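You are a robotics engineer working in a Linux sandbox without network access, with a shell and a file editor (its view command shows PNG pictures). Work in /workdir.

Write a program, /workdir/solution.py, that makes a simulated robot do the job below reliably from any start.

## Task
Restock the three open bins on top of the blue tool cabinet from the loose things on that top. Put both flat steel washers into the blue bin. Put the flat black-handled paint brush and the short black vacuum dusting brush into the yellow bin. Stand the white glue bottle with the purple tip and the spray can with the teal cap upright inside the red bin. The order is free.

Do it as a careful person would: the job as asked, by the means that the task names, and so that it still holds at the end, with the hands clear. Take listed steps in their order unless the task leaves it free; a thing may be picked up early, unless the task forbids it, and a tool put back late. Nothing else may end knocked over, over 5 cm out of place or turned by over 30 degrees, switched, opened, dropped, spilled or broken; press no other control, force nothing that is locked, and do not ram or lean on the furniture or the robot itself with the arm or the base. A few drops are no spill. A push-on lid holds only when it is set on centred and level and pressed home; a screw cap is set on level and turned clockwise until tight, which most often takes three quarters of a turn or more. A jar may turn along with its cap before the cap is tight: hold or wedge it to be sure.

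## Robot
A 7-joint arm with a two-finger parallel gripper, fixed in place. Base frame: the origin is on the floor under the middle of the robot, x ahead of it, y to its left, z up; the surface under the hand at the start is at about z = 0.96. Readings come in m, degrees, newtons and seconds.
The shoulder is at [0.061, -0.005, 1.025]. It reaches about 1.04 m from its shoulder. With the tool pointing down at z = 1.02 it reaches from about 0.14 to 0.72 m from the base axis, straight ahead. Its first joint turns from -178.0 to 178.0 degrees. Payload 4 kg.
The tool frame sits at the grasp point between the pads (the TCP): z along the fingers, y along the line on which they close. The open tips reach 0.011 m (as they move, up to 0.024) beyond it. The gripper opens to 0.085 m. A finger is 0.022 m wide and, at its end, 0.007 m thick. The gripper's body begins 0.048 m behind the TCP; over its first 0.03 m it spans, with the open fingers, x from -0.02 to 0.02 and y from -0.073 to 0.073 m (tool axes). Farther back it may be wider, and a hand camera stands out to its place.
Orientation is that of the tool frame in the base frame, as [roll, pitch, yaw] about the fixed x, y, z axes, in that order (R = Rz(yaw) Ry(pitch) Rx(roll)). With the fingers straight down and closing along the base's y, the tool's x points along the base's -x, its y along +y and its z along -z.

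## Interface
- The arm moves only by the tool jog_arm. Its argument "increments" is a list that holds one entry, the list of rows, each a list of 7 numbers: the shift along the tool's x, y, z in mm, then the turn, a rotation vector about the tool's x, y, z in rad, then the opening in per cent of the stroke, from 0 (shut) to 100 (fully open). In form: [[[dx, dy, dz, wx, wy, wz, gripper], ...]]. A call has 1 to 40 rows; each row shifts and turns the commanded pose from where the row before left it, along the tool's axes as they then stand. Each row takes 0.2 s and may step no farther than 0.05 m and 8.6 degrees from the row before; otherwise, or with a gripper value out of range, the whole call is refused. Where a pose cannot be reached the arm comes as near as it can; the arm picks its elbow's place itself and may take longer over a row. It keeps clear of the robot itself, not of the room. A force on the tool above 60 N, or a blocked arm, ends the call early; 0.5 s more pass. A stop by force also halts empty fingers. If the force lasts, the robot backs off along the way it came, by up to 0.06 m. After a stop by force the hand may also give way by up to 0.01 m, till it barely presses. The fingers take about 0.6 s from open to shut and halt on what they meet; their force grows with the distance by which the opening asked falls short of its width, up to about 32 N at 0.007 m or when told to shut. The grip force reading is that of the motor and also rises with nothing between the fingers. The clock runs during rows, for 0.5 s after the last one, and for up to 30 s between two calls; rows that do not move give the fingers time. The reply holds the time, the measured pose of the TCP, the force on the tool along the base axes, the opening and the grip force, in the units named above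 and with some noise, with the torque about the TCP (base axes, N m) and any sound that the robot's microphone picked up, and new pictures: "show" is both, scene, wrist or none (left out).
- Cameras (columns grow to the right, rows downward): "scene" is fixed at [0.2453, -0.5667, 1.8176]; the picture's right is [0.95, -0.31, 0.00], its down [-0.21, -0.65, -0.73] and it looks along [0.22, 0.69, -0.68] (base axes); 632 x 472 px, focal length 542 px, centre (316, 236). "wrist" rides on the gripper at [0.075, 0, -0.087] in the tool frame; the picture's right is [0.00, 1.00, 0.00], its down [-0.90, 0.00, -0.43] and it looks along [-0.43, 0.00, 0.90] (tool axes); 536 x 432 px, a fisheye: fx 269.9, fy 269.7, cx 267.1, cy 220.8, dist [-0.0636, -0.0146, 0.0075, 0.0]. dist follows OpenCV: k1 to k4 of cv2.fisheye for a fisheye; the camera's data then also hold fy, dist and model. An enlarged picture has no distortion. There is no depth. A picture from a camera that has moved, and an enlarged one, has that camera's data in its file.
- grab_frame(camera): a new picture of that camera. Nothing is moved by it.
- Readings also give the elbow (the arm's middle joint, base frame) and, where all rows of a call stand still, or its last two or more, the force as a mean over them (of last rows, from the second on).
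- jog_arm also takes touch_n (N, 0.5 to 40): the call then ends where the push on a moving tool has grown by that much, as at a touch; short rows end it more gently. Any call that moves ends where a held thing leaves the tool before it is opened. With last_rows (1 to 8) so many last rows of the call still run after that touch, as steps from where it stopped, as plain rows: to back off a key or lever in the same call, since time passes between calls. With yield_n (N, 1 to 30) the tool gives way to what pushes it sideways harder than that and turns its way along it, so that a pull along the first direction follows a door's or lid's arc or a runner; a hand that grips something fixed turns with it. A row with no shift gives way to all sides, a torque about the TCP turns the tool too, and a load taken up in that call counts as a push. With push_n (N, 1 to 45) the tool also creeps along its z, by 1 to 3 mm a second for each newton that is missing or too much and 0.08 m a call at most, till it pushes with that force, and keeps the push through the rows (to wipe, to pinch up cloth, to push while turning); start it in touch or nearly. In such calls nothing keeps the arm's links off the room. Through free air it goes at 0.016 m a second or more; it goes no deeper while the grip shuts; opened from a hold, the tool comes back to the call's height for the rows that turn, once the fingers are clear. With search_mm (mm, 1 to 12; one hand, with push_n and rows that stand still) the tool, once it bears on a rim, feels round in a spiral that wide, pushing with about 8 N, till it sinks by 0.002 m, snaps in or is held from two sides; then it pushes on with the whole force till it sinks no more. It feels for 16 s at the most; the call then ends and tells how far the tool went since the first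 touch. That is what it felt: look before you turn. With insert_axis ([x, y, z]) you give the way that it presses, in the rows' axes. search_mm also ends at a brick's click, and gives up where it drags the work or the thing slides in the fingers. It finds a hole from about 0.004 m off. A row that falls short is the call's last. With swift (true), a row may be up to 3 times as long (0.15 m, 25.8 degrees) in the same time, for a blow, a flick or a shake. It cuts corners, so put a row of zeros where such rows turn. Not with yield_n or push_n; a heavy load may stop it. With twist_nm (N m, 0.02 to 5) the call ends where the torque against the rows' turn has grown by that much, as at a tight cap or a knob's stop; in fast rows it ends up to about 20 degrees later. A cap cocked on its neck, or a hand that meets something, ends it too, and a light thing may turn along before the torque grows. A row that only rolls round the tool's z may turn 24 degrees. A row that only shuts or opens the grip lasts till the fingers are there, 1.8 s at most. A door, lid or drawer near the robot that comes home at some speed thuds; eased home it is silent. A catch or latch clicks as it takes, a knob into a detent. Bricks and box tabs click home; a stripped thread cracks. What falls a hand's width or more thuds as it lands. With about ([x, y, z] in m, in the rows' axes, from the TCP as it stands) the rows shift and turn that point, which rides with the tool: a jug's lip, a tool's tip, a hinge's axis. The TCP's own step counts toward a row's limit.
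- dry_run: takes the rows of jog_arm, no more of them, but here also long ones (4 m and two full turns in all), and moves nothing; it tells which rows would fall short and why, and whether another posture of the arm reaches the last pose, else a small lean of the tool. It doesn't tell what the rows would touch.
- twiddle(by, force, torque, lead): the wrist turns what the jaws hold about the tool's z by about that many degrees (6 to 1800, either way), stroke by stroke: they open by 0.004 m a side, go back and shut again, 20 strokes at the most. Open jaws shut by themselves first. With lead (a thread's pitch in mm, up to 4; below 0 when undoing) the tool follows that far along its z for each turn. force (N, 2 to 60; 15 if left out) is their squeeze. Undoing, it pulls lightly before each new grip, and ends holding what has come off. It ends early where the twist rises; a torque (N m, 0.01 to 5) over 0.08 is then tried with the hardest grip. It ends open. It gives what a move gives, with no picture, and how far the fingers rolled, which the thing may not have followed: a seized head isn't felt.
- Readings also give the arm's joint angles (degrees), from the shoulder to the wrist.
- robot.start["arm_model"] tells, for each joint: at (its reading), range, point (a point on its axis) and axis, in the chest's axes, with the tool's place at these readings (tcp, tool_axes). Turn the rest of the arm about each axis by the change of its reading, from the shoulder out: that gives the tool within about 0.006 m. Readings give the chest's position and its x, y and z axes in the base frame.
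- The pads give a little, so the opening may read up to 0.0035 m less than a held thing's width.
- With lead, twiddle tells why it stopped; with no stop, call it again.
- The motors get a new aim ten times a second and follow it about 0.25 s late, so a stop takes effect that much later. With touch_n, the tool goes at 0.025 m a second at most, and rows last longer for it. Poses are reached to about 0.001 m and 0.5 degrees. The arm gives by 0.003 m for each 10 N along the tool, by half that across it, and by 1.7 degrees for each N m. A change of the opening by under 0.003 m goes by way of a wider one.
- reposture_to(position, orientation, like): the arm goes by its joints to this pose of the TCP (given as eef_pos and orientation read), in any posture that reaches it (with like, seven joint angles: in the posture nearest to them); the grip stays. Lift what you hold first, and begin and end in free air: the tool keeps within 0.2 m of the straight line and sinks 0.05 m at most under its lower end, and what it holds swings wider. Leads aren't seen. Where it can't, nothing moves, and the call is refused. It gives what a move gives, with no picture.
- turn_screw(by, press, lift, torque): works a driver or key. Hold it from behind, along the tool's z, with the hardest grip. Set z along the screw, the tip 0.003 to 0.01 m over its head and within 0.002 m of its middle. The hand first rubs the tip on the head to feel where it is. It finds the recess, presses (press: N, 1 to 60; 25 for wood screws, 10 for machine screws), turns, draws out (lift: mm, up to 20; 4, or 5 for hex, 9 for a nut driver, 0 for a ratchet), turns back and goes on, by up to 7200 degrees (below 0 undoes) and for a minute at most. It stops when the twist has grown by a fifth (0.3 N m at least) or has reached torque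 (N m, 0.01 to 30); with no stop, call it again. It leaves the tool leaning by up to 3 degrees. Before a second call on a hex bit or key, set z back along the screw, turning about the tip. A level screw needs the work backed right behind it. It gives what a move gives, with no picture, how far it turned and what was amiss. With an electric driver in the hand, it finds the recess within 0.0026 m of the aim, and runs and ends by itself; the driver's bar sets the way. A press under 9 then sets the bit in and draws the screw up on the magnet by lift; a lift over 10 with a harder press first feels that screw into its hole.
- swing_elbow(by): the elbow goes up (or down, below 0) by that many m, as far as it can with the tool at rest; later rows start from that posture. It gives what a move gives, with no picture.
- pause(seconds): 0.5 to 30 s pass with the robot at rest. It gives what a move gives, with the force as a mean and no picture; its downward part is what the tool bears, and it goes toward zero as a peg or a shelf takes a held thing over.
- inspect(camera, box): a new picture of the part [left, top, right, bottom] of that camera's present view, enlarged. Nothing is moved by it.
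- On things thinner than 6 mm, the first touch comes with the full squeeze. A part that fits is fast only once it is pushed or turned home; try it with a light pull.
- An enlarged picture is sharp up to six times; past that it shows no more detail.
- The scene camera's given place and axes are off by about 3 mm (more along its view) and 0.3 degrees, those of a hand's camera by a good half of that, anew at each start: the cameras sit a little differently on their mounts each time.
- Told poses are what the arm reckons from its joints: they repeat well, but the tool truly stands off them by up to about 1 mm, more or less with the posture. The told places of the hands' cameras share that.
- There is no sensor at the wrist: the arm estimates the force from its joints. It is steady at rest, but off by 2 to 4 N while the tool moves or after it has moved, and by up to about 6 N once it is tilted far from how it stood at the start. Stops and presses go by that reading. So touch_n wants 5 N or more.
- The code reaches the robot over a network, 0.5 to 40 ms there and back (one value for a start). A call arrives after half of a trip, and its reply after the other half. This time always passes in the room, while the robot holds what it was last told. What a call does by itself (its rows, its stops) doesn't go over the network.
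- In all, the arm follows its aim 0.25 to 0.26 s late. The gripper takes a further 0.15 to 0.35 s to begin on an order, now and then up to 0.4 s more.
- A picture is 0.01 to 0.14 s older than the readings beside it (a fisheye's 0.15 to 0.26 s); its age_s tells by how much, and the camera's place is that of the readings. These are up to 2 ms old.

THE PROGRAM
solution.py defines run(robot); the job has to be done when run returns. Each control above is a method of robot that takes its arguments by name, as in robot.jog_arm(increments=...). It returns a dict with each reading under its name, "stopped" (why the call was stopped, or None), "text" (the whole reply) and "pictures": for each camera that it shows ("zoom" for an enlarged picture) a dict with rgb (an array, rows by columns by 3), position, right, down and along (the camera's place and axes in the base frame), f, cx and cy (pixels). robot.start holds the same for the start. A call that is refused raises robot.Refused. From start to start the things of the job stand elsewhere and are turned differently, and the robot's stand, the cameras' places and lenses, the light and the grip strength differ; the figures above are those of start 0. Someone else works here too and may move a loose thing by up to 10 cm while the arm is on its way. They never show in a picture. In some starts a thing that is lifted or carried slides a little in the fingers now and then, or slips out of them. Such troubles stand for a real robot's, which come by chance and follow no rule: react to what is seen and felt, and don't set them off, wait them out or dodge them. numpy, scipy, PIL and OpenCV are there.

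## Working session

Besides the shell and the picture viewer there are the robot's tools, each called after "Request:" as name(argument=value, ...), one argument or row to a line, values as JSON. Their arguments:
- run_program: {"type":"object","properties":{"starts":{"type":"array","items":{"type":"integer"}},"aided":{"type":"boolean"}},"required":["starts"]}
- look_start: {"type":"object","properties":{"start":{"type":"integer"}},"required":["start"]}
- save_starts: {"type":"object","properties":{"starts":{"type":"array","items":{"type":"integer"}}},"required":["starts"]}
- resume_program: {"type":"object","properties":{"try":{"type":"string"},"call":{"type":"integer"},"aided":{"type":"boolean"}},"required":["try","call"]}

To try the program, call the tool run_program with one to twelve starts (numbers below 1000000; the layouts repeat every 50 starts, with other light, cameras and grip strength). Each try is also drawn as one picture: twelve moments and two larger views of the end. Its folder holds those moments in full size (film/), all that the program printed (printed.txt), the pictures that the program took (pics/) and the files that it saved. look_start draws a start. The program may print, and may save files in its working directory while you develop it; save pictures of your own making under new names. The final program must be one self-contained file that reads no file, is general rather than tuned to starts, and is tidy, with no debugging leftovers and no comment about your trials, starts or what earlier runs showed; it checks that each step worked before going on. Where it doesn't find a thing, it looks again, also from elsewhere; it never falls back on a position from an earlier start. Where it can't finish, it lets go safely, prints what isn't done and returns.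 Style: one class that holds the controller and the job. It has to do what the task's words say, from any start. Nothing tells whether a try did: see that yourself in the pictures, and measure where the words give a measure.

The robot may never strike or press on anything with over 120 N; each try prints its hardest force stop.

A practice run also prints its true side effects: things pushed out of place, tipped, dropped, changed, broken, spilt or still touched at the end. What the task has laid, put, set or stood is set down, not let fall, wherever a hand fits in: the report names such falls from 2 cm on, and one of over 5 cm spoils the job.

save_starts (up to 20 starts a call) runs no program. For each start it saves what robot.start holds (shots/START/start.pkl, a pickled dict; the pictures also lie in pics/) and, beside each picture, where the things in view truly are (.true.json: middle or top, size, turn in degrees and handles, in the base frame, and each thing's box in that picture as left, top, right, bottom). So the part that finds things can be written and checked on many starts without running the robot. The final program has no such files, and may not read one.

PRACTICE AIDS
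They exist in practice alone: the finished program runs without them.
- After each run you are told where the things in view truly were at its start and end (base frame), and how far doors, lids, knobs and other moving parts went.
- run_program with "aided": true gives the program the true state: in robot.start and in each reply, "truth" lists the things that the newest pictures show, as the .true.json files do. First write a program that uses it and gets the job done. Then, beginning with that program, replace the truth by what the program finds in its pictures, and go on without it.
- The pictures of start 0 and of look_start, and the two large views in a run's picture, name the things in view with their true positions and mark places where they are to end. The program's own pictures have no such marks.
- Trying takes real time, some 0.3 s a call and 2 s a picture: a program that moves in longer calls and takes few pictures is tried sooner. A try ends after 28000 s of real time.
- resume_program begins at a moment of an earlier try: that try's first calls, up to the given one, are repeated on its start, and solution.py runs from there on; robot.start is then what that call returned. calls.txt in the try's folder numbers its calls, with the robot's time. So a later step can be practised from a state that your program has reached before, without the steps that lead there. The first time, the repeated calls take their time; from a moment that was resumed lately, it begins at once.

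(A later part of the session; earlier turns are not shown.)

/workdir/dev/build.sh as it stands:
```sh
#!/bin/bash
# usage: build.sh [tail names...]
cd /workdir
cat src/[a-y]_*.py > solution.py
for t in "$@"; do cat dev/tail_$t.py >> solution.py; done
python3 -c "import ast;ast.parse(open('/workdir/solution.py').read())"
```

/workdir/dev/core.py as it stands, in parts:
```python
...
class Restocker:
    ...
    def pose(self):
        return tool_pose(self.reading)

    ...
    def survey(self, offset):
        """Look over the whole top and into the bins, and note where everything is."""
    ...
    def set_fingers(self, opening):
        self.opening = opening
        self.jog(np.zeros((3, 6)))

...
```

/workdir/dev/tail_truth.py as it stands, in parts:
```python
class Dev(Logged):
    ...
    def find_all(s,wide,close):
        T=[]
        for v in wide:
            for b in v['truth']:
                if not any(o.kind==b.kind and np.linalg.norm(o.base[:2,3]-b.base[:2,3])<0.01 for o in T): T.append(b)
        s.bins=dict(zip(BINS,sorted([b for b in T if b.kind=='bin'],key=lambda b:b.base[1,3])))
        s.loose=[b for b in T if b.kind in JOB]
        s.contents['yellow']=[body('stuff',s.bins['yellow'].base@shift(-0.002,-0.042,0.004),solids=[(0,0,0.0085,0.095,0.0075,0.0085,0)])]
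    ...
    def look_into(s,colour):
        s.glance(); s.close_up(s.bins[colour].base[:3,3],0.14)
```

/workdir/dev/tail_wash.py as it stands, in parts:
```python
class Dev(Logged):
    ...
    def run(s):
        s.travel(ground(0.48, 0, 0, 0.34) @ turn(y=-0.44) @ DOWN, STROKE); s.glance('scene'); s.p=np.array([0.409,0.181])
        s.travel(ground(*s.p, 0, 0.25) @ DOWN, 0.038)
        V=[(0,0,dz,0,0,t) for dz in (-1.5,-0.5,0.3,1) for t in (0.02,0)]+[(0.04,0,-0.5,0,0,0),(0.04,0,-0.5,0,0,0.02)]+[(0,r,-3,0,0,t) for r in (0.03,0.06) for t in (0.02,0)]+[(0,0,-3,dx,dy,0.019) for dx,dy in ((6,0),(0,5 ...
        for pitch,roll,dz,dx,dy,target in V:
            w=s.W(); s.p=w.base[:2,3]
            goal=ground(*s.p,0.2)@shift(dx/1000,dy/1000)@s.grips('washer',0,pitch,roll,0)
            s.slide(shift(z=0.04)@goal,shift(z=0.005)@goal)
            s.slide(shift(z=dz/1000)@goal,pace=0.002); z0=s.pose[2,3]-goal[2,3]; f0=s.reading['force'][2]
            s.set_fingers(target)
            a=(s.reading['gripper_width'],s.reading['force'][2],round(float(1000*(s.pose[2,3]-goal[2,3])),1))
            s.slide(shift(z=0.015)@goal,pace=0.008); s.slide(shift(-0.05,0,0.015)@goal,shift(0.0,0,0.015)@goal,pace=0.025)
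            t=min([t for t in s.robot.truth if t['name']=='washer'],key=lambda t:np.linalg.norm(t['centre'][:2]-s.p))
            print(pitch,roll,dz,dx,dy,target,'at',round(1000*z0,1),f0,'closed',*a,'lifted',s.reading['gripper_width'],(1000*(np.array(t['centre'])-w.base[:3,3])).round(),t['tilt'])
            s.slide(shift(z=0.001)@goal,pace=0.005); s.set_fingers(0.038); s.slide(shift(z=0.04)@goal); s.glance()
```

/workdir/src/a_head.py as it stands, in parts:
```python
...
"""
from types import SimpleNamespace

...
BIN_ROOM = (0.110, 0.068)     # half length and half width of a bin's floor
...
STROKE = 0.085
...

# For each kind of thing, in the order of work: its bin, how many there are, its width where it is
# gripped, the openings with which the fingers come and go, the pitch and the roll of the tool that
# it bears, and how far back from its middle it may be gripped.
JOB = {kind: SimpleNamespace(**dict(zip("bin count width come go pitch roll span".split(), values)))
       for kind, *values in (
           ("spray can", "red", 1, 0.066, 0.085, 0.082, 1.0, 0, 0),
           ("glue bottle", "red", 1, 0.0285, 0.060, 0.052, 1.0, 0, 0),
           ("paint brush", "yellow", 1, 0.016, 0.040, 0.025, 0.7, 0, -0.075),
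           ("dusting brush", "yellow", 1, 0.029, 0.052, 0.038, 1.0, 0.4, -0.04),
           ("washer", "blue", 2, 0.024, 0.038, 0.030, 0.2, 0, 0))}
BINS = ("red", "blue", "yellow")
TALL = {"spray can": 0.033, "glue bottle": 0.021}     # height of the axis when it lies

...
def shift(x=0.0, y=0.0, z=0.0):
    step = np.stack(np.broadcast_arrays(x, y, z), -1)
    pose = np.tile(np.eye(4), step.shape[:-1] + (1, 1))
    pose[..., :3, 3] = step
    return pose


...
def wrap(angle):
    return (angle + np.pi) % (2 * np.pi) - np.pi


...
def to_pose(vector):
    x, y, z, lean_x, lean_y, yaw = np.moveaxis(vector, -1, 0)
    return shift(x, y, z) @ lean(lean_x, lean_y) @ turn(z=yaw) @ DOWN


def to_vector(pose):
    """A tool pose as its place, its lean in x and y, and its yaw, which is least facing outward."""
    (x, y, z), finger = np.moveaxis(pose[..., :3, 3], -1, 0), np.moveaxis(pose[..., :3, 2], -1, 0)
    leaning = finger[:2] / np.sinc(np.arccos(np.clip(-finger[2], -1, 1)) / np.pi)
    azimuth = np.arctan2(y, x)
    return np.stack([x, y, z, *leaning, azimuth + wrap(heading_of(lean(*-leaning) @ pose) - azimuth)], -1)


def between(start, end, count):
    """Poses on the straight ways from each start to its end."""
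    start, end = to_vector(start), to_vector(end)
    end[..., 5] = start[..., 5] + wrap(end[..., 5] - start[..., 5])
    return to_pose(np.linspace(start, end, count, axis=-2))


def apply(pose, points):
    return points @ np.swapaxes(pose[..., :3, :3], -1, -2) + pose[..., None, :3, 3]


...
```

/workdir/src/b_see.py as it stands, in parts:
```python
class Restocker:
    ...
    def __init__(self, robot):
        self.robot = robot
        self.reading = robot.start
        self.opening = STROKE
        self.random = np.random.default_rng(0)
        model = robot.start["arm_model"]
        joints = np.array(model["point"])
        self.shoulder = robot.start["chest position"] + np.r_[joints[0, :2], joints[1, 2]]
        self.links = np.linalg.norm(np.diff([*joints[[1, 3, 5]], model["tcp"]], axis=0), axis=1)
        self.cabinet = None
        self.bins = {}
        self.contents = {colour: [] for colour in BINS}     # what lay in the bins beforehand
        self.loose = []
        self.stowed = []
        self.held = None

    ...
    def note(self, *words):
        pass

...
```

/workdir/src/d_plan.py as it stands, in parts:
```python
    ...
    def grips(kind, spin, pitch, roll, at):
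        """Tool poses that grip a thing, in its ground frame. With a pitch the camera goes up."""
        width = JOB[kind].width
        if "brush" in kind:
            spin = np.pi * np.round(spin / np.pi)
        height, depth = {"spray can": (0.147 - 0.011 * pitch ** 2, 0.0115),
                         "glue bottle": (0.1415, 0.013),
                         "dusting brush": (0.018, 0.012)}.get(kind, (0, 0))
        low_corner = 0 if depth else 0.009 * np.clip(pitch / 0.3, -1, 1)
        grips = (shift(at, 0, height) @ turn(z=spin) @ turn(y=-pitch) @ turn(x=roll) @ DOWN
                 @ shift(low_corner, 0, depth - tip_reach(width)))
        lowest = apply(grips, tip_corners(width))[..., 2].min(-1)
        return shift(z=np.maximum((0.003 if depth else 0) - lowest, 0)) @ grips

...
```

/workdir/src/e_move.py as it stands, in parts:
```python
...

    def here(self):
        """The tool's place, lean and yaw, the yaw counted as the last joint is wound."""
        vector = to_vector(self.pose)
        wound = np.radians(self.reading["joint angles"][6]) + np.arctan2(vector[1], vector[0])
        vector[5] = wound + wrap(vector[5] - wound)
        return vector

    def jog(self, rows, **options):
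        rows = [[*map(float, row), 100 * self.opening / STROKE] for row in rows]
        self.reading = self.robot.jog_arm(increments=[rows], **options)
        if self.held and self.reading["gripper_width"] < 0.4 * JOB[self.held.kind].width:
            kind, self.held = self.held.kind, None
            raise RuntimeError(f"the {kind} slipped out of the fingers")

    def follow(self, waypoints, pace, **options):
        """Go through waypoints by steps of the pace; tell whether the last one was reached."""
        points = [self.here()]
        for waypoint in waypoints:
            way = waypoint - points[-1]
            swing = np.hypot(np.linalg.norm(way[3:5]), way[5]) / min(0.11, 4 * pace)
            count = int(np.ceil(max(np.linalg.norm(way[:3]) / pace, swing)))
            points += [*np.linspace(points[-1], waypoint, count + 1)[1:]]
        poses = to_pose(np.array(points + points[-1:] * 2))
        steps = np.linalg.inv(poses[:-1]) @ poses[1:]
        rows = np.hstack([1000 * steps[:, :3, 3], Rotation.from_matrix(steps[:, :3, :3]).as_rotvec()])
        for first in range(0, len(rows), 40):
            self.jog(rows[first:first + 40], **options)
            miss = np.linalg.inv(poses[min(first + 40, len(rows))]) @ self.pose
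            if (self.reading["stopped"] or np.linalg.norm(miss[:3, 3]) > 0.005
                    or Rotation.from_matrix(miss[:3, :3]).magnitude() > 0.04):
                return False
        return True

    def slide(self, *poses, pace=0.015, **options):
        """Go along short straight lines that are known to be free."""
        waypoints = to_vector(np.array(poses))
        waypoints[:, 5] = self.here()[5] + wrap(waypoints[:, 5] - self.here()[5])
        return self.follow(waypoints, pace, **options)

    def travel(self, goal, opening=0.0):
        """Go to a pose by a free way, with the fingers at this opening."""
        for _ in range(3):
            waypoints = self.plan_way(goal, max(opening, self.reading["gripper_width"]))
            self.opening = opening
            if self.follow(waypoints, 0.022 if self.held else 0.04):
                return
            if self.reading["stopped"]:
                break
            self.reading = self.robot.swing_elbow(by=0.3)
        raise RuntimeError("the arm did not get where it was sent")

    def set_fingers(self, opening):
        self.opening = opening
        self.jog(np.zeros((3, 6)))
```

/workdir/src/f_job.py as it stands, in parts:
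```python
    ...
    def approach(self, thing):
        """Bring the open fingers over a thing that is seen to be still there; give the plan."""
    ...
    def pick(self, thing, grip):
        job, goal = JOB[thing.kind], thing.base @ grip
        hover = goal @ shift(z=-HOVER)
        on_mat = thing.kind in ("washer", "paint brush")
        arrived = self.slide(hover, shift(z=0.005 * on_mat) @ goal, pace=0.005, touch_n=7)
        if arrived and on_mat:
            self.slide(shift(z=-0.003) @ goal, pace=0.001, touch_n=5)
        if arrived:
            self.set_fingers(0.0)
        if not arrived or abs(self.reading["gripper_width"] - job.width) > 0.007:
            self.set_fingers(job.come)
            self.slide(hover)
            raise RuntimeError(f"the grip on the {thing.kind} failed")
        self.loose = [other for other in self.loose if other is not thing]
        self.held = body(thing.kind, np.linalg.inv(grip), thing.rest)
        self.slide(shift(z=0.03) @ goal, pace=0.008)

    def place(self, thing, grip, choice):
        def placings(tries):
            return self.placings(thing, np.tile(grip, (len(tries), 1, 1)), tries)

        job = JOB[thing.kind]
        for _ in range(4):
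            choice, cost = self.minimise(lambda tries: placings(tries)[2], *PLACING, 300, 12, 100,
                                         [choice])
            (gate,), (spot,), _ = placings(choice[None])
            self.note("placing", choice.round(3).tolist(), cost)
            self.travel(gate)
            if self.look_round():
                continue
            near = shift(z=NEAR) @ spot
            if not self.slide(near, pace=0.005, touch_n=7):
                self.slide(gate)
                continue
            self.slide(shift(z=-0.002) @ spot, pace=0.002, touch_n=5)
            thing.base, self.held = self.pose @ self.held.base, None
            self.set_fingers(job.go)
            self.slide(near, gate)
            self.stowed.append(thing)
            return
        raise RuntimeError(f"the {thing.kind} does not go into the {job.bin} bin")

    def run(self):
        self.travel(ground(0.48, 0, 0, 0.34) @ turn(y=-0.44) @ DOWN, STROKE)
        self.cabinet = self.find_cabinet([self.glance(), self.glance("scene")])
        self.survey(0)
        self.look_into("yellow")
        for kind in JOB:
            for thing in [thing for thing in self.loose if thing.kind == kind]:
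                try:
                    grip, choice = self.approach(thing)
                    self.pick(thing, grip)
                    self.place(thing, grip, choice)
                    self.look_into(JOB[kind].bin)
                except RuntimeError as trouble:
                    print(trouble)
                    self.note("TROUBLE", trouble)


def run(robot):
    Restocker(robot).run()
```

View /workdir/dev/v.png

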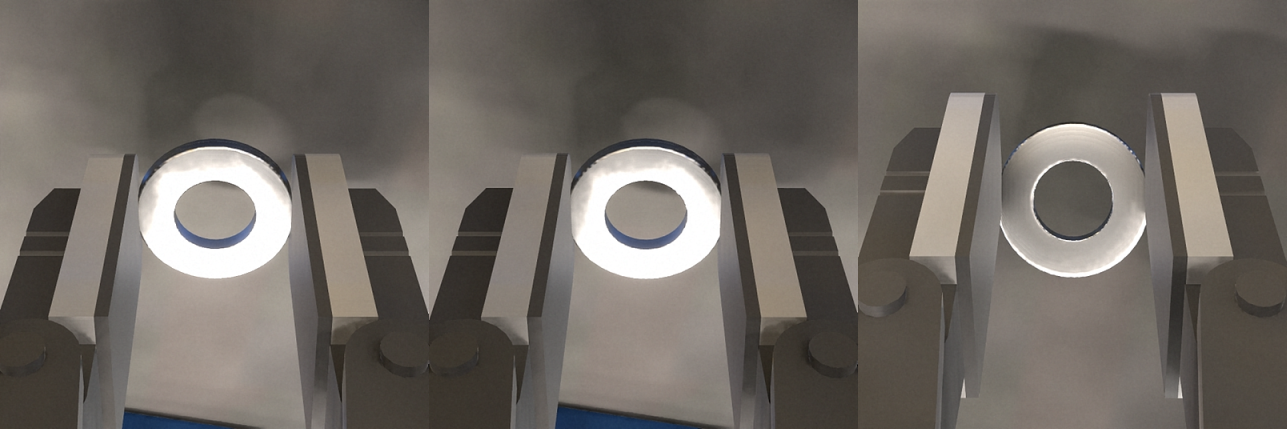

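```bash
cd /workdir && python3 - <<'EOF'
p='dev/tail_wash.py'; s=open(p).read()
a=s.index("        V=["); b=s.index("        for pitch,roll")
s=s[:a]+'''        A=(0.0262,0.0231,0.020); B=(0.0245,0.0213,0.018); C=(0.023,0.0198,0.0166)
        V=[(0,r,dz,0,0,t) for r,dz in ((0,0.3),(0,0.9),(0.03,-3),(0.03,-6),(0.06,-6)) for t in (A,B,C)]+[(0.3,r,dz,2,0,t) for r,dz in ((0,0),(0.03,-3),(0.03,-6)) for t in (A,B,C)]
'''+s[b:]
s=s.replace("            s.set_fingers(target)\n","            ws=[]\n            for o in target: s.set_fingers(o); ws+=[s.reading['gripper_width'],round(float(1000*(s.pose[2,3]-goal[2,3])),1)]\n").replace("'closed',*a","'closed',ws,a[1]").replace("dx,dy,target,'at'","target[0],'at'")
open(p,'w').write(s)
EOF
dev/build.sh log wash
```

```text
(no output)
```

Request:
run_program(
  starts=[0],
  aided=true,
)

```text
start 0: the program ran to its end; ended at 394 s after 267 calls; force stops 0; side effects: none; picture: runs/011_start0/film.png
truly, at the start (base frame, m): washer middle [0.362, -0.086, 0.961], turned -111.0 degrees; parts bin middle [0.657, 0.03, 1.022], turned -90.0 degrees; washer middle [0.409, 0.181, 0.961], turned -120.0 degrees; black-handled paint brush middle [0.531, 0.15, 0.966], turned -90.0 degrees; parts bin middle [0.657, 0.25, 1.022], turned -90.0 degrees; black dusting brush attachment middle [0.458, 0.252, 0.979], turned -87.0 degrees; glue bottle middle [0.452, 0.069, 1.047], turned -167.0 degrees; parts bin top [0.602, -0.152, 0.964], turned -96.0 degrees; contact cleaner can middle [0.419, -0.082, 1.041], turned 170.0 degrees; lid middle [0.419, -0.082, 1.113], turned 170.0 degrees; toothbrush middle [0.655, 0.208, 0.972], turned 0.0 degrees
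truly, at the end (base frame, m): washer middle [0.362, -0.086, 0.961], turned -111.0 degrees; parts bin middle [0.657, 0.03, 1.022], turned -90.0 degrees; washer middle [0.414, 0.203, 0.972], turned -171.0 degrees; black-handled paint brush middle [0.531, 0.15, 0.966], turned -90.0 degrees; parts bin middle [0.657, 0.25, 1.022], turned -90.0 degrees; black dusting brush attachment middle [0.458, 0.252, 0.979], turned -87.0 degrees; glue bottle middle [0.452, 0.069, 1.047], turned -167.0 degrees; parts bin top [0.602, -0.152, 0.964], turned -96.0 degrees; contact cleaner can middle [0.419, -0.082, 1.041], turned 170.0 degrees; toothbrush middle [0.655, 0.208, 0.972], turned 0.0 degrees; top tool cabinet drawer middle [0.458, 0.03, 0.841], slid to 0.0 (shut 0.0, open 0.375); lid middle [0.419, -0.082, 1.113], turned 170.0 degrees; second tool cabinet drawer middle [0.458, 0.03, 0.694], slid to 0.0 (shut 0.0, open 0.375); parts bin middle [0.602, -0.152, 1.022], turned -96.0 degrees; torch middle [0.63, 0.565, 1.053], turned -5.0 degrees
truly, parts that move: top tool cabinet drawer slides from 0 (shut) to 375 (open) mm: 0 at the start, 0 to 0 on the way, 0 at the end; second tool cabinet drawer slides from 0 (shut) to 375 (open) mm: 0 at the start, 0 to 0 on the way, 0 at the end
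.0245, 0.5, 0.0216, 2.0, 0.0167, 2.8] 6.5 lifted 0.0176 [0. 0. 1.] 0
0 0 0.3 0.023 at 0.1 0.6 closed [0.0232, 0.2, 0.0232, 0.2, 0.0148, 2.7] 0.8 lifted 0.0167 [0. 4. 1.] 0
0 0 0.9 0.0262 at 1.7 0.6 closed [0.0268, 1.7, 0.0229, 1.7, 0.0196, 2.5] 2.3 lifted 0.0196 [0. 0. 1.] 0
0 0 0.9 0.0245 at 1.3 0.0 closed [0.0248, 1.3, 0.0216, 1.9, 0.018, 2.4] 3.3 lifted 0.0184 [0. 1. 1.] 0
0 0 0.9 0.023 at 1.3 -0.2 closed [0.0232, 1.4, 0.0203, 2.4, 0.0151, 2.7] 4.7 lifted 0.0164 [-1.  0.  1.] 0
0 0.03 -3 0.0262 at -1.1 5.0 closed [0.0272, -0.4, 0.0232, -0.2, 0.0203, 1.7] 0.1 lifted 0.0203 [-1.  3.  1.] 0
0 0.03 -3 0.0245 at -1.1 4.4 closed [0.0245, -0.1, 0.0223, 0.9, 0.018, -0.1] 2.3 lifted 0.0176 [1. 0. 1.] 0
0 0.03 -3 0.023 at -1.2 5.7 closed [0.0232, -0.2, 0.0203, 1.5, 0.0164, 1.9] 1.3 lifted 0.0164 [0. 2. 1.] 0
0 0.03 -6 0.0262 at -1.6 10.1 closed [0.0268, -0.6, 0.0239, -0.3, 0.0212, 0.9] 13.7 lifted 0.02 [0. 2. 1.] 0
0 0.03 -6 0.0245 at -1.3 9.8 closed [0.0248, -0.5, 0.0223, 0.8, 0.0164, 2.1] 2.0 lifted 0.0184 [1. 1. 1.] 0
0 0.03 -6 0.023 at -1.5 9.7 closed [0.0232, -0.1, 0.0209, 1.3, 0.018, 1.7] 15.9 lifted 0.0164 [0. 3. 1.] 0
0 0.06 -6 0.0262 at -1.2 8.4 closed [0.0272, -0.6, 0.0239, -0.3, 0.0203, 1.0] 12.9 lifted 0.0196 [ 0. -1.  1.] 0
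0 0.06 -6 0.0245 at -1.5 9.4 closed [0.0245, -0.5, 0.0223, -0.5, 0.0176, 0.8] 1.3 lifted 0.0176 [0. 4. 1.] 0
0 0.06 -6 0.023 at -1.6 8.5 closed [0.0232, -0.4, 0.0209, -0.4, 0.0164, -0.3] 10.1 lifted 0.0164 [ 7.  2. 12.] 90
0.3 0 0 0.0262 at 0.1 1.8 closed [0.0265, -0.3, 0.0232, -0.2, 0.0203, -0.1] 0.9 lifted 0.0203 [ 0.  0. 12.] 90
0.3 0 0 0.0245 at -0.2 1.1 closed [0.0239, 0.0, 0.0212, 0.1, 0.0184, 0.2] 0.8 lifted 0.0184 [ 0.  0. 12.] 90
0.3 0 0 0.023 at -0.6 1.2 closed [0.0232, -0.2, 0.0203, -0.1, 0.0164, 0.1] 0.7 lifted 0.0164 [ 0.  0. 12.] 90
0.3 0.03 -3 0.0262 at -1.4 5.1 closed [0.0268, -0.3, 0.0236, -0.2, 0.0203, -0.1] 6.5 lifted 0.0196 [ 0.  0. 12.] 90
0.3 0.03 -3 0.0245 at -1.3 5.3 closed [0.0256, -0.5, 0.0216, -0.4, 0.0187, -0.2] 7.1 lifted 0.0184 [ 0.  0. 12.] 90
0.3 0.03 -3 0.023 at -1.4 5.9 closed [0.0236, -0.3, 0.0209, -0.1, 0.0173, -0.1] 6.5 lifted 0.0167 [-3.  0. 12.] 90
0.3 0.03 -6 0.0262 at -1.4 9.2 closed [0.0268, -0.5, 0.0239, -0.4, 0.0209, -0.3] 11.0 lifted 0.02 [ 0.  0. 12.] 90
0.3 0.03 -6 0.0245 at -1.6 10.3 closed [0.0256, -0.6, 0.0223, -0.5, 0.0193, -0.4] 12.3 lifted 0.0184 [ 0.  0. 12.] 90
0.3 0.03 -6 0.023 at -1.5 10.6 closed [0.0236, -0.6, 0.0209, -0.4, 0.0176, -0.4] 11.2 lifted 0.0167 [ 0.  0. 12.] 90
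```

```bash
cd /workdir && python3 - <<'EOF'
def sub(p,a,b):
    s=open(p).read(); assert s.count(a)==1,(p,a,s.count(a)); open(p,'w').write(s.replace(a,b))
sub('src/d_plan.py',"low_corner = 0 if depth else 0.009 * np.clip(pitch / 0.3, -1, 1)",
"low_corner = {\"washer\": 0.0105 * np.sign(pitch),\n                      \"paint brush\": np.clip(0.03 * pitch, -0.009, 0.009)}.get(kind, 0)")
sub('src/d_plan.py',"""            spin = np.pi * np.round(spin / np.pi)
""","""            spin = np.pi * np.round(spin / np.pi)
        elif kind == "washer":
            pitch = pitch * (np.abs(pitch) > 0.15)
""")
sub('src/b_see.py',"""        self.opening = STROKE
""","""        self.aim = self.pose
        self.opening = STROKE
""")
p='src/e_move.py'; s=open(p).read()
a=s.index("    def here"); b=s.index("    def slide")
s=s[:a]+'''    def here(self):
        """The commanded place, lean and yaw, the yaw counted as the last joint is wound."""
        vector = to_vector(self.aim)
        wound = np.radians(self.reading["joint angles"][6]) + np.arctan2(vector[1], vector[0])
        vector[5] = wound + wrap(vector[5] - wound)
        return vector

    def jog(self, poses, **options):
        """Go through poses, one to a row; tell whether the tool has got to the last."""
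        poses = np.array([self.aim, *poses])
        steps = np.linalg.inv(poses[:-1]) @ poses[1:]
        rows = np.column_stack([1000 * steps[:, :3, 3],
                                Rotation.from_matrix(steps[:, :3, :3]).as_rotvec(),
                                np.full(len(steps), 100 * self.opening / STROKE)])
        self.reading = self.robot.jog_arm(increments=[rows.tolist()], **options)
        arrived = not self.reading["stopped"] and apart(poses[-1], self.pose) < 0.006
        way = np.concatenate(between(poses[:-1], poses[1:], 12))
        self.aim = poses[-1] if arrived else way[apart(way, self.pose).argmin()]
        if apart(self.aim, self.pose) > (0.006 if arrived else 0.003):
            self.aim = self.pose
        if self.held and self.reading["gripper_width"] < JOB[self.held.kind].least:
            kind, self.held = self.held.kind, None
            raise RuntimeError(f"the {kind} slipped out of the fingers")
        return arrived

    def follow(self, waypoints, pace, **options):
        """Go through waypoints by steps of the pace; tell whether the last one was reached."""
        points = [self.here()]
        for waypoint in waypoints:
            way = waypoint - points[-1]
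            swing = np.hypot(np.linalg.norm(way[3:5]), way[5]) / min(0.11, 4 * pace)
            count = int(np.ceil(max(np.linalg.norm(way[:3]) / pace, swing) - 0.01))
            points += [*np.linspace(points[-1], waypoint, count + 1)[1:]]
        poses = to_pose(np.array(points[1:] + points[-1:] * 2))
        return all(self.jog(poses[first:first + 40], **options) for first in range(0, len(poses), 40))

'''+s[b:]
s=s.replace("self.jog(np.zeros((3, 6)))","self.jog([self.aim] * 3)")
s=s.replace('''    def travel(self, goal, opening=0.0):
        """Go to a pose by a free way, with the fingers at this opening."""
''','''    def travel(self, goal, opening):
        """Go to a pose by a free way, with the fingers at this opening."""
''')
open(p,'w').write(s)
sub('src/a_head.py','''def apply(pose, points):''','''def apart(first, second):
    """How far two poses are apart, a turn counted at an arm of 0.12 m."""
    difference = (first - second)[..., :3, :] * (0.085, 0.085, 0.085, 1)
    return np.linalg.norm(difference, axis=(-2, -1))


def apply(pose, points):''')
s=open('src/a_head.py').read()
a=s.index("# For each kind of thing, in the order"); b=s.index("BINS = (")
s=s[:a]+'''# For each kind of thing, in the order of work: its bin, how many there are, its width where it is
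# gripped and the least that reads as a hold, the openings with which the fingers come, squeeze and
# go, the pitch and roll of the tool that it bears, and how far back from its middle it is gripped.
Handling = namedtuple("Handling", "bin count width least come squeeze go pitch roll span")
JOB = {
    "spray can": Handling("red", 1, 0.066, 0.050, 0.085, 0, 0.082, 1.0, 0, 0),
    "glue bottle": Handling("red", 1, 0.0285, 0.019, 0.060, 0, 0.052, 1.0, 0, 0),
    "paint brush": Handling("yellow", 1, 0.016, 0.007, 0.040, 0, 0.025, 0.7, 0, -0.075),
    "dusting brush": Handling("yellow", 1, 0.029, 0.019, 0.052, 0, 0.038, 1.0, 0.4, -0.04),
    "washer": Handling("blue", 2, 0.024, 0.0215, 0.038, 0.019, 0.030, 0.1, 0, 0),
}
'''+s[b:]
s=s.replace("from types import","from collections import namedtuple\nfrom types import")
open('src/a_head.py','w').write(s)
sub('src/f_job.py','''            self.slide(shift(z=-0.003) @ goal, pace=0.001, touch_n=5)
        if arrived:
            self.set_fingers(0.0)
        if not arrived or abs(self.reading["gripper_width"] - job.width) > 0.007:''','''            self.slide(shift(z=-0.005) @ goal, pace=0.001, touch_n=6)
            self.slide(shift(z=-0.0015) @ self.aim)
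        if arrived:
            self.set_fingers(job.squeeze)
        if not arrived or not job.least < self.reading["gripper_width"] < job.width + 0.007:''')
sub('src/f_job.py',"self.travel(gate)","self.travel(gate, self.opening)")
s=open('src/f_job.py').read()
a=s.index("        for kind in JOB:"); b=s.index("\n\ndef run(robot)")
s=s[:a]+'''        for _ in range(12):
            if not self.loose:
                break
            thing = min(self.loose, key=lambda thing: list(JOB).index(thing.kind))
            try:
                grip, choice = self.approach(thing)
                self.pick(thing, grip)
                self.place(thing, grip, choice)
                self.look_into(JOB[thing.kind].bin)
            except RuntimeError as trouble:
                print(trouble)
                self.note("TROUBLE", trouble)
                if self.held or "room" in str(trouble):
                    return
                self.survey(0)
'''+s[b:]
open('src/f_job.py','w').write(s)
sub('dev/tail_truth.py',"s.loose=[b for b in T if b.kind in JOB]","s.loose=[b for b in T if b.kind in JOB and not (abs((np.linalg.inv(s.bins[JOB[b.kind].bin].base)@b.base)[:2,3])<BIN_ROOM).all()]")
EOF
cat > dev/ed.py <<'EOF'
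def sub(p,a,b):
    p='/workdir/'+p; s=open(p).read(); assert s.count(a)==1,(p,a,s.count(a)); open(p,'w').write(s.replace(a,b))
def span(p,a,b,new):
    p='/workdir/'+p; s=open(p).read(); i=s.index(a); j=s.index(b,i) if b else len(s); open(p,'w').write(s[:i]+new+s[j:])
EOF
dev/build.sh log truth
```

```text
(no output)
```

Request:
run_program(
  starts=[1,2,3,5,6,7],
  aided=true,
)

```text
start 1: the program ran to its end; ended at 265 s after 172 calls; force stops 0; side effects: none; picture: runs/012_start1/film.png
truly, at the start (base frame, m): washer middle [0.566, 0.051, 0.961], turned 118.0 degrees; parts bin middle [0.757, 0.03, 1.022], turned -90.0 degrees; washer middle [0.485, 0.165, 0.961], turned -14.0 degrees; black-handled paint brush middle [0.631, 0.15, 0.966], turned -90.0 degrees; parts bin middle [0.757, 0.25, 1.022], turned -90.0 degrees; black dusting brush attachment middle [0.558, 0.252, 0.979], turned -87.0 degrees; glue bottle middle [0.478, -0.154, 1.047], turned -37.0 degrees; parts bin top [0.757, -0.19, 0.964], turned -90.0 degrees; contact cleaner can middle [0.543, -0.252, 1.041], turned -59.0 degrees; lid middle [0.543, -0.252, 1.113], turned -59.0 degrees
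truly, at the end (base frame, m): washer middle [0.715, 0.015, 0.965], turned -60.0 degrees; parts bin middle [0.757, 0.03, 1.022], turned -90.0 degrees; washer middle [0.728, 0.071, 0.965], turned -120.0 degrees; black-handled paint brush middle [0.742, 0.252, 0.97], turned -90.0 degrees; parts bin middle [0.757, 0.252, 1.022], turned -90.0 degrees; black dusting brush attachment middle [0.777, 0.247, 0.993], turned -51.0 degrees; glue bottle middle [0.707, -0.181, 1.051], turned -37.0 degrees; contact cleaner can middle [0.802, -0.184, 1.045], turned -59.0 degrees; toothbrush middle [0.754, 0.21, 0.972], turned 0.0 degrees; lid middle [0.802, -0.184, 1.117], turned -59.0 degrees; parts bin middle [0.757, -0.19, 1.022], turned -90.0 degrees; top tool cabinet drawer middle [0.558, 0.03, 0.841], slid to 0.0 (shut 0.0, open 0.375)
truly, parts that move: top tool cabinet drawer slides from 0 (shut) to 375 (open) mm: 0 at the start, 0 to 0 on the way, 0 at the end; second tool cabinet drawer slides from 0 (shut) to 375 (open) mm: 0 at the start, 0 to 0 on the way, 0 at the end; third tool cabinet drawer slides from 0 (shut) to 375 (open) mm: 0 at the start, 0 to 0 on the way, 0 at the end
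the washer slipped out of the fingers

start 2: the program ran to its end; ended at 223 s after 134 calls; force stops 0; side effects: none; picture: runs/012_start2/film.png
truly, at the start (base frame, m): washer middle [0.392, 0.013, 0.961], turned -95.0 degrees; parts bin middle [0.657, 0.08, 1.022], turned -90.0 degrees; washer middle [0.476, 0.031, 0.961], turned 61.0 degrees; black-handled paint brush middle [0.531, 0.2, 0.966], turned -90.0 degrees; parts bin middle [0.657, 0.3, 1.022], turned -90.0 degrees; black dusting brush attachment middle [0.458, 0.302, 0.979], turned -87.0 degrees; glue bottle middle [0.408, -0.113, 1.047], turned -65.0 degrees; contact cleaner can middle [0.466, -0.204, 1.041], turned 171.0 degrees; lid middle [0.466, -0.204, 1.113], turned 171.0 degrees
truly, at the end (base frame, m): washer middle [0.623, 0.073, 0.965], turned -99.0 degrees; parts bin middle [0.657, 0.08, 1.022], turned -90.0 degrees; washer middle [0.491, 0.027, 0.961], turned 77.0 degrees; black-handled paint brush middle [0.648, 0.301, 0.97], turned -90.0 degrees; parts bin middle [0.657, 0.3, 1.022], turned -90.0 degrees; black dusting brush attachment middle [0.629, 0.301, 0.992], turned 153.0 degrees; contact cleaner can middle [0.703, -0.131, 1.045], turned 171.0 degrees; top tool cabinet drawer middle [0.458, 0.08, 0.841], slid to 0.0 (shut 0.0, open 0.375); parts bin middle [0.657, -0.14, 1.022], turned -90.0 degrees; toothbrush middle [0.655, 0.254, 0.972], turned 2.0 degrees; lid middle [0.703, -0.131, 1.117], turned 171.0 degrees; second tool cabinet drawer middle [0.458, 0.08, 0.694], slid to 0.0 (shut 0.0, open 0.375)
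truly, parts that move: top tool cabinet drawer slides from 0 (shut) to 375 (open) mm: 0 at the start, 0 to 0 on the way, 0 at the end; second tool cabinet drawer slides from 0 (shut) to 375 (open) mm: 0 at the start, 0 to 0 on the way, 0 at the end; third tool cabinet drawer slides from 0 (shut) to 375 (open) mm: 0 at the start, 0 to 0 on the way, 0 at the end
the arm did not get where it was sent

start 3: the program ran to its end; ended at 265 s after 182 calls; force stops 0; side effects: none; picture: runs/012_start3/film.png
truly, at the start (base frame, m): washer middle [0.571, -0.008, 0.961], turned -129.0 degrees; parts bin middle [0.757, 0.08, 1.022], turned -90.0 degrees; washer middle [0.469, 0.083, 0.961], turned 88.0 degrees; black-handled paint brush middle [0.631, 0.2, 0.966], turned -90.0 degrees; parts bin middle [0.757, 0.3, 1.022], turned -90.0 degrees; black dusting brush attachment middle [0.558, 0.302, 0.979], turned -87.0 degrees; glue bottle middle [0.503, -0.012, 1.047], turned 139.0 degrees; contact cleaner can middle [0.52, -0.146, 1.041], turned -5.0 degrees; lid middle [0.52, -0.146, 1.113], turned -5.0 degrees; parts bin middle [0.706, -0.174, 1.022], turned 91.0 degrees
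truly, at the end (base frame, m): washer middle [0.751, 0.112, 0.965], turned -39.0 degrees; parts bin middle [0.758, 0.078, 1.022], turned -89.0 degrees; washer middle [0.711, 0.088, 0.965], turned 114.0 degrees; black-handled paint brush middle [0.741, 0.3, 0.97], turned -90.0 degrees; parts bin middle [0.757, 0.3, 1.022], turned -90.0 degrees; black dusting brush attachment middle [0.752, 0.32, 0.994], turned -56.0 degrees; glue bottle middle [0.657, -0.162, 1.051], turned 140.0 degrees; contact cleaner can middle [0.749, -0.163, 1.045], turned -4.0 degrees; toothbrush middle [0.755, 0.258, 0.972], turned 0.0 degrees; lid middle [0.749, -0.163, 1.117], turned -4.0 degrees; parts bin middle [0.706, -0.174, 1.022], turned 91.0 degrees; top tool cabinet drawer middle [0.558, 0.08, 0.841], slid to 0.0 (shut 0.0, open 0.375)
truly, parts that move: top tool cabinet drawer slides from 0 (shut) to 375 (open) mm: 0 at the start, 0 to 0 on the way, 0 at the end; second tool cabinet drawer slides from 0 (shut) to 375 (open) mm: 0 at the start, 0 to 0 on the way, 0 at the end; third tool cabinet drawer slides from 0 (shut) to 375 (open) mm: 0 at the start, 0 to 0 on the way, 0 at the end
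the washer slipped out of the fingers
the washer slipped out of the fingers

start 5: the program ran to its end; ended at 238 s after 142 calls; force stops 0; side effects: none; picture: runs/012_start5/film.png
truly, at the start (base frame, m): washer middle [0.439, 0.191, 0.961], turned -174.0 degrees; parts bin middle [0.707, 0.03, 1.022], turned -90.0 degrees; washer middle [0.519, -0.03, 0.961], turned -153.0 degrees; black-handled paint brush middle [0.581, 0.15, 0.966], turned -90.0 degrees; parts bin middle [0.707, 0.25, 1.022], turned -90.0 degrees; black dusting brush attachment middle [0.508, 0.252, 0.979], turned -87.0 degrees; glue bottle middle [0.441, 0.127, 1.047], turned -54.0 degrees; contact cleaner can middle [0.439, -0.249, 1.041], turned 84.0 degrees; lid middle [0.439, -0.249, 1.113], turned 84.0 degrees
truly, at the end (base frame, m): washer middle [0.666, 0.022, 0.965], turned 159.0 degrees; parts bin middle [0.707, 0.03, 1.022], turned -90.0 degrees; washer middle [0.71, 0.04, 0.965], turned 6.0 degrees; black-handled paint brush middle [0.691, 0.251, 0.97], turned -91.0 degrees; parts bin middle [0.707, 0.25, 1.022], turned -90.0 degrees; black dusting brush attachment middle [0.7, 0.267, 0.996], turned -42.0 degrees; glue bottle middle [0.601, -0.157, 1.051], turned -53.0 degrees; contact cleaner can middle [0.691, -0.18, 1.045], turned 85.0 degrees; lid middle [0.691, -0.18, 1.117], turned 85.0 degrees; parts bin middle [0.645, -0.181, 1.022], turned 79.0 degrees; toothbrush middle [0.705, 0.208, 0.972], turned 0.0 degrees; top tool cabinet drawer middle [0.508, 0.03, 0.841], slid to 0.0 (shut 0.0, open 0.375)
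truly, parts that move: top tool cabinet drawer slides from 0 (shut) to 375 (open) mm: 0 at the start, 0 to 0 on the way, 0 at the end

start 6: the program ran to its end; ended at 305 s after 229 calls; force stops 0; side effects: none; picture: runs/012_start6/film.png
truly, at the start (base frame, m): washer middle [0.459, 0.054, 0.961], turned 140.0 degrees; parts bin middle [0.707, -0.02, 1.022], turned -90.0 degrees; washer middle [0.419, -0.039, 0.961], turned -95.0 degrees; black-handled paint brush middle [0.581, 0.1, 0.966], turned -90.0 degrees; parts bin middle [0.707, 0.2, 1.022], turned -90.0 degrees; black dusting brush attachment middle [0.508, 0.202, 0.979], turned -87.0 degrees; glue bottle middle [0.538, -0.103, 1.047], turned -45.0 degrees; parts bin top [0.716, -0.2, 0.964], turned -89.0 degrees; contact cleaner can middle [0.433, -0.288, 1.041], turned 146.0 degrees
truly, at the end (base frame, m): washer middle [0.672, -0.019, 0.965], turned 30.0 degrees; parts bin middle [0.71, -0.02, 1.022], turned -90.0 degrees; washer middle [0.713, -0.021, 0.965], turned -131.0 degrees; parts bin middle [0.707, 0.202, 1.022], turned -90.0 degrees; black dusting brush attachment middle [0.727, 0.221, 0.992], turned -55.0 degrees; glue bottle middle [0.662, -0.192, 1.051], turned -45.0 degrees; parts bin top [0.716, -0.2, 0.964], turned -89.0 degrees; contact cleaner can middle [0.763, -0.195, 1.045], turned 145.0 degrees; lid middle [0.763, -0.195, 1.117], turned 145.0 degrees; parts bin middle [0.716, -0.2, 1.022], turned -89.0 degrees; top tool cabinet drawer middle [0.508, -0.02, 0.841], slid to 0.0 (shut 0.0, open 0.375)
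truly, parts that move: top tool cabinet drawer slides from 0 (shut) to 375 (open) mm: 0 at the start, 0 to 0 on the way, 0 at the end; second tool cabinet drawer slides from 0 (shut) to 375 (open) mm: 0 at the start, 0 to 0 on the way, 0 at the end; third tool cabinet drawer slides from 0 (shut) to 375 (open) mm: 0 at the start, 0 to 0 on the way, 0 at the end
the washer slipped out of the fingers
the washer slipped out of the fingers
the washer slipped out of the fingers

start 7: the program ran to its end; ended at 243 s after 141 calls; force stops 0; side effects: none; picture: runs/012_start7/film.png
truly, at the start (base frame, m): washer middle [0.456, -0.007, 0.961], turned 87.0 degrees; parts bin middle [0.707, 0.03, 1.022], turned -90.0 degrees; washer middle [0.445, 0.074, 0.961], turned -116.0 degrees; black-handled paint brush middle [0.487, 0.139, 0.966], turned 90.0 degrees; parts bin middle [0.707, 0.25, 1.022], turned -90.0 degrees; black dusting brush attachment middle [0.508, 0.252, 0.979], turned -87.0 degrees; glue bottle middle [0.432, -0.076, 1.047], turned -164.0 degrees; contact cleaner can middle [0.455, -0.194, 1.041], turned -163.0 degrees
truly, at the end (base frame, m): washer middle [0.685, 0.032, 0.965], turned 127.0 degrees; parts bin middle [0.707, 0.03, 1.022], turned -90.0 degrees; washer middle [0.717, 0.057, 0.965], turned -29.0 degrees; black-handled paint brush middle [0.718, 0.251, 0.97], turned 90.0 degrees; parts bin middle [0.707, 0.25, 1.022], turned -90.0 degrees; black dusting brush attachment middle [0.641, 0.254, 0.99], turned 178.0 degrees; glue bottle middle [0.599, -0.148, 1.051], turned -164.0 degrees; contact cleaner can middle [0.693, -0.143, 1.045], turned -164.0 degrees; lid middle [0.693, -0.143, 1.117],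 turned -164.0 degrees; parts bin middle [0.65, -0.155, 1.022], turned 95.0 degrees; top tool cabinet drawer middle [0.508, 0.03, 0.841], slid to 0.0 (shut 0.0, open 0.375)
truly, parts that move: top tool cabinet drawer slides from 0 (shut) to 375 (open) mm: 0 at the start, 0 to 0 on the way, 0 at the end
```

```bash
cd /workdir && cat > dev/ev.py <<'EOF'
import sys,glob,pickle,numpy as np
from scipy.spatial.transform import Rotation as Ro
SH={'black dusting brush attachment':'dust','black-handled paint brush':'paint','contact cleaner can':'can','glue bottle':'glue','parts bin':'bin','washer':'washer','toothbrush':'tooth'}
for d in sorted(sum((glob.glob(f'/workdir/runs/{a}') for a in sys.argv[1:]),[])):
    st,L=pickle.load(open(d+'/log.pkl','rb')); print('==',d.split('/')[-1])
    S={}; prev=None
    for i,(n,k,r) in enumerate([('start',{},st)]+L):
        if 'eef_pos' in r: p=np.array(r['eef_pos']); R=Ro.from_euler('xyz',r['orientation'],degrees=True).as_matrix(); ff=r['finger_force']; w=r['gripper_width']; yaw=r['orientation'][2]
        for t in r.get('truth') or []:
            nm=SH.get(t['name'])
            if not nm or 'centre' not in t: continue
            c=np.array(t['centre']); O=S.setdefault(nm,[]); N={'bin':3,'washer':2}.get(nm,1)
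            rel=R.T@(c-p); held=ff>5 and np.linalg.norm(rel)<0.11 and nm not in('bin','tooth') and abs(rel[1])<0.02
            o=min(O,key=lambda o:min(np.linalg.norm(o['c']-c),0.02 if o['held'] else 9)) if O else None
            if o is None or (len(O)<N and np.linalg.norm(o['c']-c)>0.03): O.append(dict(c=c,rel=rel,held=held,t=t)); continue
            dc=c-o['c']; dr=rel-o['rel']
            if np.linalg.norm(dc)>0.0018 and not (o['held'] and np.linalg.norm(dr)<0.003) and not (nm not in('bin',) and np.linalg.norm(dc)<0.004):
                print(f'#{i}',nm,'slid' if o['held'] and held else 'released/fell' if o['held'] else 'moved',(1000*(dr if o['held'] and held else dc)).round(),'yaw',o['t']['yaw'],t['yaw'],'tilt',o['t']['tilt'],t['tilt'],'hand dist',round(np.linalg.norm(p-o['c']),3),'w',w)
            o.update(c=c,rel=rel,held=held,t=t)
EOF
python3 dev/ev.py '012_*'; grep -h -B7 "TROUBLE" runs/012_start{2,6}/notes.txt | grep -v "grab\|inspect" | cut -c1-190
```

```text
== 012_start1
#39 can moved [259.  68.   4.] yaw -59.0 -59.0 tilt 0 0 hand dist 0.306 w 0.0822
#54 glue slid [-3. -0.  5.] yaw -37.0 -38.0 tilt 1 1 hand dist 0.062 w 0.0291
#77 bin moved [0. 2. 0.] yaw -90.0 -90.0 tilt 0 0 hand dist 0.05 w 0.0248
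#96 dust released/fell [ 4. -6. -3.] yaw -52.0 -51.0 tilt 91 89 hand dist 0.034 w 0.0375
#135 washer released/fell [101. -43. -15.] yaw -14.0 -136.0 tilt 1 123 hand dist 0.174 w 0.0177
#136 washer moved [-28.  -8. -11.] yaw -136.0 -176.0 tilt 123 0 hand dist 0.276 w 0.0849
#167 washer slid [ 61.   0. -21.] yaw -60.0 -121.0 tilt 0 9 hand dist 0.074 w 0.0232
#168 washer slid [-57.   1.  -6.] yaw -121.0 -60.0 tilt 9 0 hand dist 0.006 w 0.0232
#168 washer slid [57. -2.  6.] yaw -60.0 -121.0 tilt 0 9 hand dist 0.059 w 0.0232
#169 washer released/fell [-13. -56.  -3.] yaw -121.0 -60.0 tilt 9 0 hand dist 0.023 w 0.0295
#169 washer released/fell [   9.   25. -151.] yaw -118.0 -120.0 tilt 21 0 hand dist 0.128 w 0.0295
== 012_start2
#96 tooth moved [ 0. -4.  0.] yaw 0.0 2.0 tilt 0 9 hand dist 0.062 w 0.0374
#134 washer released/fell [ 17.  -5. -30.] yaw 62.0 77.0 tilt 1 0 hand dist 0.023 w 0.022
== 012_start3
#96 dust released/fell [ 1. 13. -1.] yaw -49.0 -51.0 tilt 94 109 hand dist 0.036 w 0.0374
#113 washer released/fell [ 31.  24. -30.] yaw -129.0 -90.0 tilt 0 0 hand dist 0.175 w 0.0187
#145 washer released/fell [  -7.   -2. -150.] yaw -28.0 -40.0 tilt 25 0 hand dist 0.088 w 0.0195
#177 washer slid [-44.  -7. -32.] yaw -40.0 113.0 tilt 0 8 hand dist 0.07 w 0.023
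#178 washer slid [46.  5.  8.] yaw 113.0 -40.0 tilt 8 0 hand dist 0.004 w 0.023
#178 washer slid [-46.  -5.  -7.] yaw -40.0 113.0 tilt 0 8 hand dist 0.055 w 0.023
#179 washer released/fell [41. 21. -2.] yaw 113.0 -39.0 tilt 8 0 hand dist 0.023 w 0.0296
#179 bin moved [ 1. -2.  0.] yaw -90.0 -89.0 tilt 0 0 hand dist 0.059 w 0.0296
#179 washer released/fell [   0.   -3. -150.] yaw 116.0 114.0 tilt 28 0 hand dist 0.126 w 0.0296
== 012_start5
#96 paint released/fell [-3.  3.  0.] yaw -90.0 -90.0 tilt 0 0 hand dist 0.041 w 0.0376
#96 dust released/fell [-2. 15.  2.] yaw -52.0 -43.0 tilt 95 114 hand dist 0.035 w 0.0376
#97 paint moved [ 0. -5.  0.] yaw -90.0 -91.0 tilt 0 0 hand dist 0.186 w 0.0376
#97 dust moved [-6.  1. -2.] yaw -43.0 -42.0 tilt 114 111 hand dist 0.165 w 0.0376
#137 washer slid [ 48.  12. -23.] yaw 159.0 6.0 tilt 0 7 hand dist 0.065 w 0.024
#138 washer slid [-45. -11.  -4.] yaw 6.0 159.0 tilt 7 0 hand dist 0.006 w 0.024
#138 washer slid [46. 12.  3.] yaw 159.0 6.0 tilt 0 7 hand dist 0.049 w 0.024
#139 washer released/fell [-44. -18.  -2.] yaw 6.0 159.0 tilt 7 0 hand dist 0.022 w 0.03
== 012_start6
#77 bin moved [0. 2. 0.] yaw -90.0 -90.0 tilt 0 0 hand dist 0.039 w 0.0248
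#96 dust released/fell [ 4. 13. -6.] yaw -51.0 -55.0 tilt 86 108 hand dist 0.025 w 0.0376
#113 washer released/fell [101. -30. -30.] yaw 141.0 -10.0 tilt 0 0 hand dist 0.173 w 0.0168
#142 washer released/fell [1. 6. 0.] yaw -10.0 -12.0 tilt 0 0 hand dist 0.032 w 0.0192
#176 bin moved [ 2. -1.  0.] yaw -90.0 -90.0 tilt 0 0 hand dist 0.053 w 0.0299
#192 washer released/fell [0. 5. 0.] yaw -95.0 -96.0 tilt 0 0 hand dist 0.032 w 0.0192
== 012_start7
#96 dust released/fell [-7.  2. -8.] yaw 177.0 177.0 tilt 97 91 hand dist 0.017 w 0.0385
#130 jog_arm 12 {'touch_n': 6} t 217.0 [0.4767, 0.0326, 0.9827] [180.0, -0.5, 24.7] F [-1.1, -0.4, 2.0] w 0.0385 0.2 q [12, 18, 10, 97, -4, 65, 24] stopped in row 9: the force on the tool ch
#131 jog_arm 3  t 218.1 [0.4767, 0.0326, 0.9827] [180.0, -0.5, 24.7] F [-2.0, -0.9, 4.3] w 0.0385 0.0 q [12, 18, 10, 97, -4, 65, 24]  
#132 jog_arm 3  t 220.1 [0.4772, 0.0329, 0.9839] [-179.9, -0.6, 24.7] F [-2.3, -0.5, 7.3] w 0.0234 21.2 q [12, 18, 10, 97, -4, 65, 24]  
#133 jog_arm 7  t 222.0 [0.4759, 0.0325, 1.014] [180.0, -0.6, 24.7] F [0.3, 0.8, -0.1] w 0.0234 21.4 q [12, 16, 10, 94, -3, 70, 24]  
    [26] placing [0.005, -0.028, -1.303, -0.008, -0.0, 0.001, -0.017, 0.01, 0.101] 0.213
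    [26] way [0.0, 0.0, 0.116, 0.0, 0.0, 0.0, 0.0, 0.0] 0.01
#134 jog_arm 28  t 223.2 [0.4759, 0.0326, 1.0141] [180.0, -0.5, 24.7] F [-2.6, -2.7, -0.1] w 0.022 0.0 q [12, 16, 10, 94, -3, 70, 24] stopped in row 1: the held thing left the tool; the comm
    [26] TROUBLE the arm did not get where it was sent
--
#109 jog_arm 12 {'touch_n': 6} t 165.9 [0.4595, 0.0524, 0.9824] [179.8, -0.1, 14.1] F [-0.7, -0.5, 2.2] w 0.0384 0.1 q [38, 19, 42, 100, -13, 66, 21] stopped in row 11: the force on the tool
#110 jog_arm 3  t 167.0 [0.4595, 0.0524, 0.9824] [179.9, -0.2, 14.1] F [-0.3, -0.6, 3.8] w 0.0384 0.5 q [38, 19, 42, 100, -14, 66, 21]  
#111 jog_arm 3  t 168.9 [0.46, 0.0524, 0.9838] [179.9, -0.2, 14.1] F [-1.5, 0.8, 8.8] w 0.0236 23.7 q [38, 19, 41, 100, -14, 66, 21]  
#112 jog_arm 7  t 170.8 [0.4596, 0.052, 1.0139] [179.9, -0.2, 14.1] F [-0.2, 1.2, 0.7] w 0.0236 22.4 q [39, 17, 42, 96, -12, 71, 20]  
    [23] placing [-0.023, 0.011, 0.666, 0.079, 0.14, 0.0, -0.019, -0.003, 0.146] 0.212
    [23] way [0.0, 0.0, 0.116, 0.0, 0.0, 0.0, 0.0, 0.0] 0.0
#113 jog_arm 18  t 174.2 [0.5526, 0.0202, 1.1329] [-179.5, -6.7, 25.3] F [1.4, -0.6, 1.8] w 0.0168 0.0 q [24, 23, 40, 67, -19, 90, 37] stopped in row 12: the held thing left the tool; the co
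    [23] TROUBLE the washer slipped out of the fingers
--
    [26] again washer 0.0
#138 jog_arm 13 {'touch_n': 7} t 192.4 [0.5572, 0.0208, 0.9894] [179.7, 0.1, -3.7] F [0.3, -0.2, 2.3] w 0.0384 0.0 q [29, 32, 45, 81, -23, 76, 13]  
#139 jog_arm 12 {'touch_n': 6} t 195.3 [0.5577, 0.0206, 0.9824] [179.8, 0.1, -3.7] F [-0.2, -0.8, 3.9] w 0.0384 0.1 q [29, 33, 45, 82, -23, 75, 13] stopped in row 12: the force on the tool c
#140 jog_arm 3  t 196.4 [0.5577, 0.0205, 0.9823] [179.9, 0.0, -3.7] F [-1.1, -0.3, 7.1] w 0.0384 0.3 q [29, 33, 44, 82, -23, 75, 14]  
#141 jog_arm 3  t 198.3 [0.5581, 0.0201, 0.9838] [-180.0, -0.3, -3.7] F [0.5, -0.8, 8.2] w 0.0236 24.6 q [29, 33, 45, 82, -23, 75, 14]  
#142 jog_arm 7  t 199.4 [0.5577, 0.0217, 0.9926] [179.9, -0.1, -3.7] F [-0.4, 0.4, 2.1] w 0.0192 0.1 q [29, 32, 44, 80, -22, 76, 13] stopped in row 4: the held thing left the tool; the comma
    [26] TROUBLE the washer slipped out of the fingers
--
    [32] again washer 0.0
#188 jog_arm 13 {'touch_n': 7} t 253.9 [0.4178, -0.039, 0.9903] [179.9, 0.1, -0.2] F [-0.1, -0.1, 2.9] w 0.0384 0.0 q [27, 12, 41, 106, -8, 65, 16]  
#189 jog_arm 12 {'touch_n': 6} t 256.6 [0.4175, -0.0392, 0.9825] [179.9, 0.1, -0.2] F [-0.2, 1.4, 2.1] w 0.0384 0.1 q [29, 13, 43, 108, -10, 63, 18] stopped in row 11: the force on the tool 
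#190 jog_arm 3  t 257.7 [0.4175, -0.0392, 0.9825] [179.9, 0.0, -0.2] F [-0.4, 1.5, 4.3] w 0.0384 0.6 q [29, 13, 43, 108, -10, 63, 18]  
#191 jog_arm 3  t 259.2 [0.4177, -0.0395, 0.9842] [179.9, -0.1, -0.2] F [-1.2, 1.0, 8.3] w 0.024 22.7 q [29, 13, 43, 107, -10, 63, 18]  
#192 jog_arm 7  t 260.3 [0.4178, -0.0389, 0.993] [179.9, -0.1, -0.2] F [-1.1, 0.7, -0.2] w 0.0192 0.0 q [29, 12, 43, 106, -9, 65, 17] stopped in row 4: the held thing left the tool; the comm
    [32] TROUBLE the washer slipped out of the fingers
```

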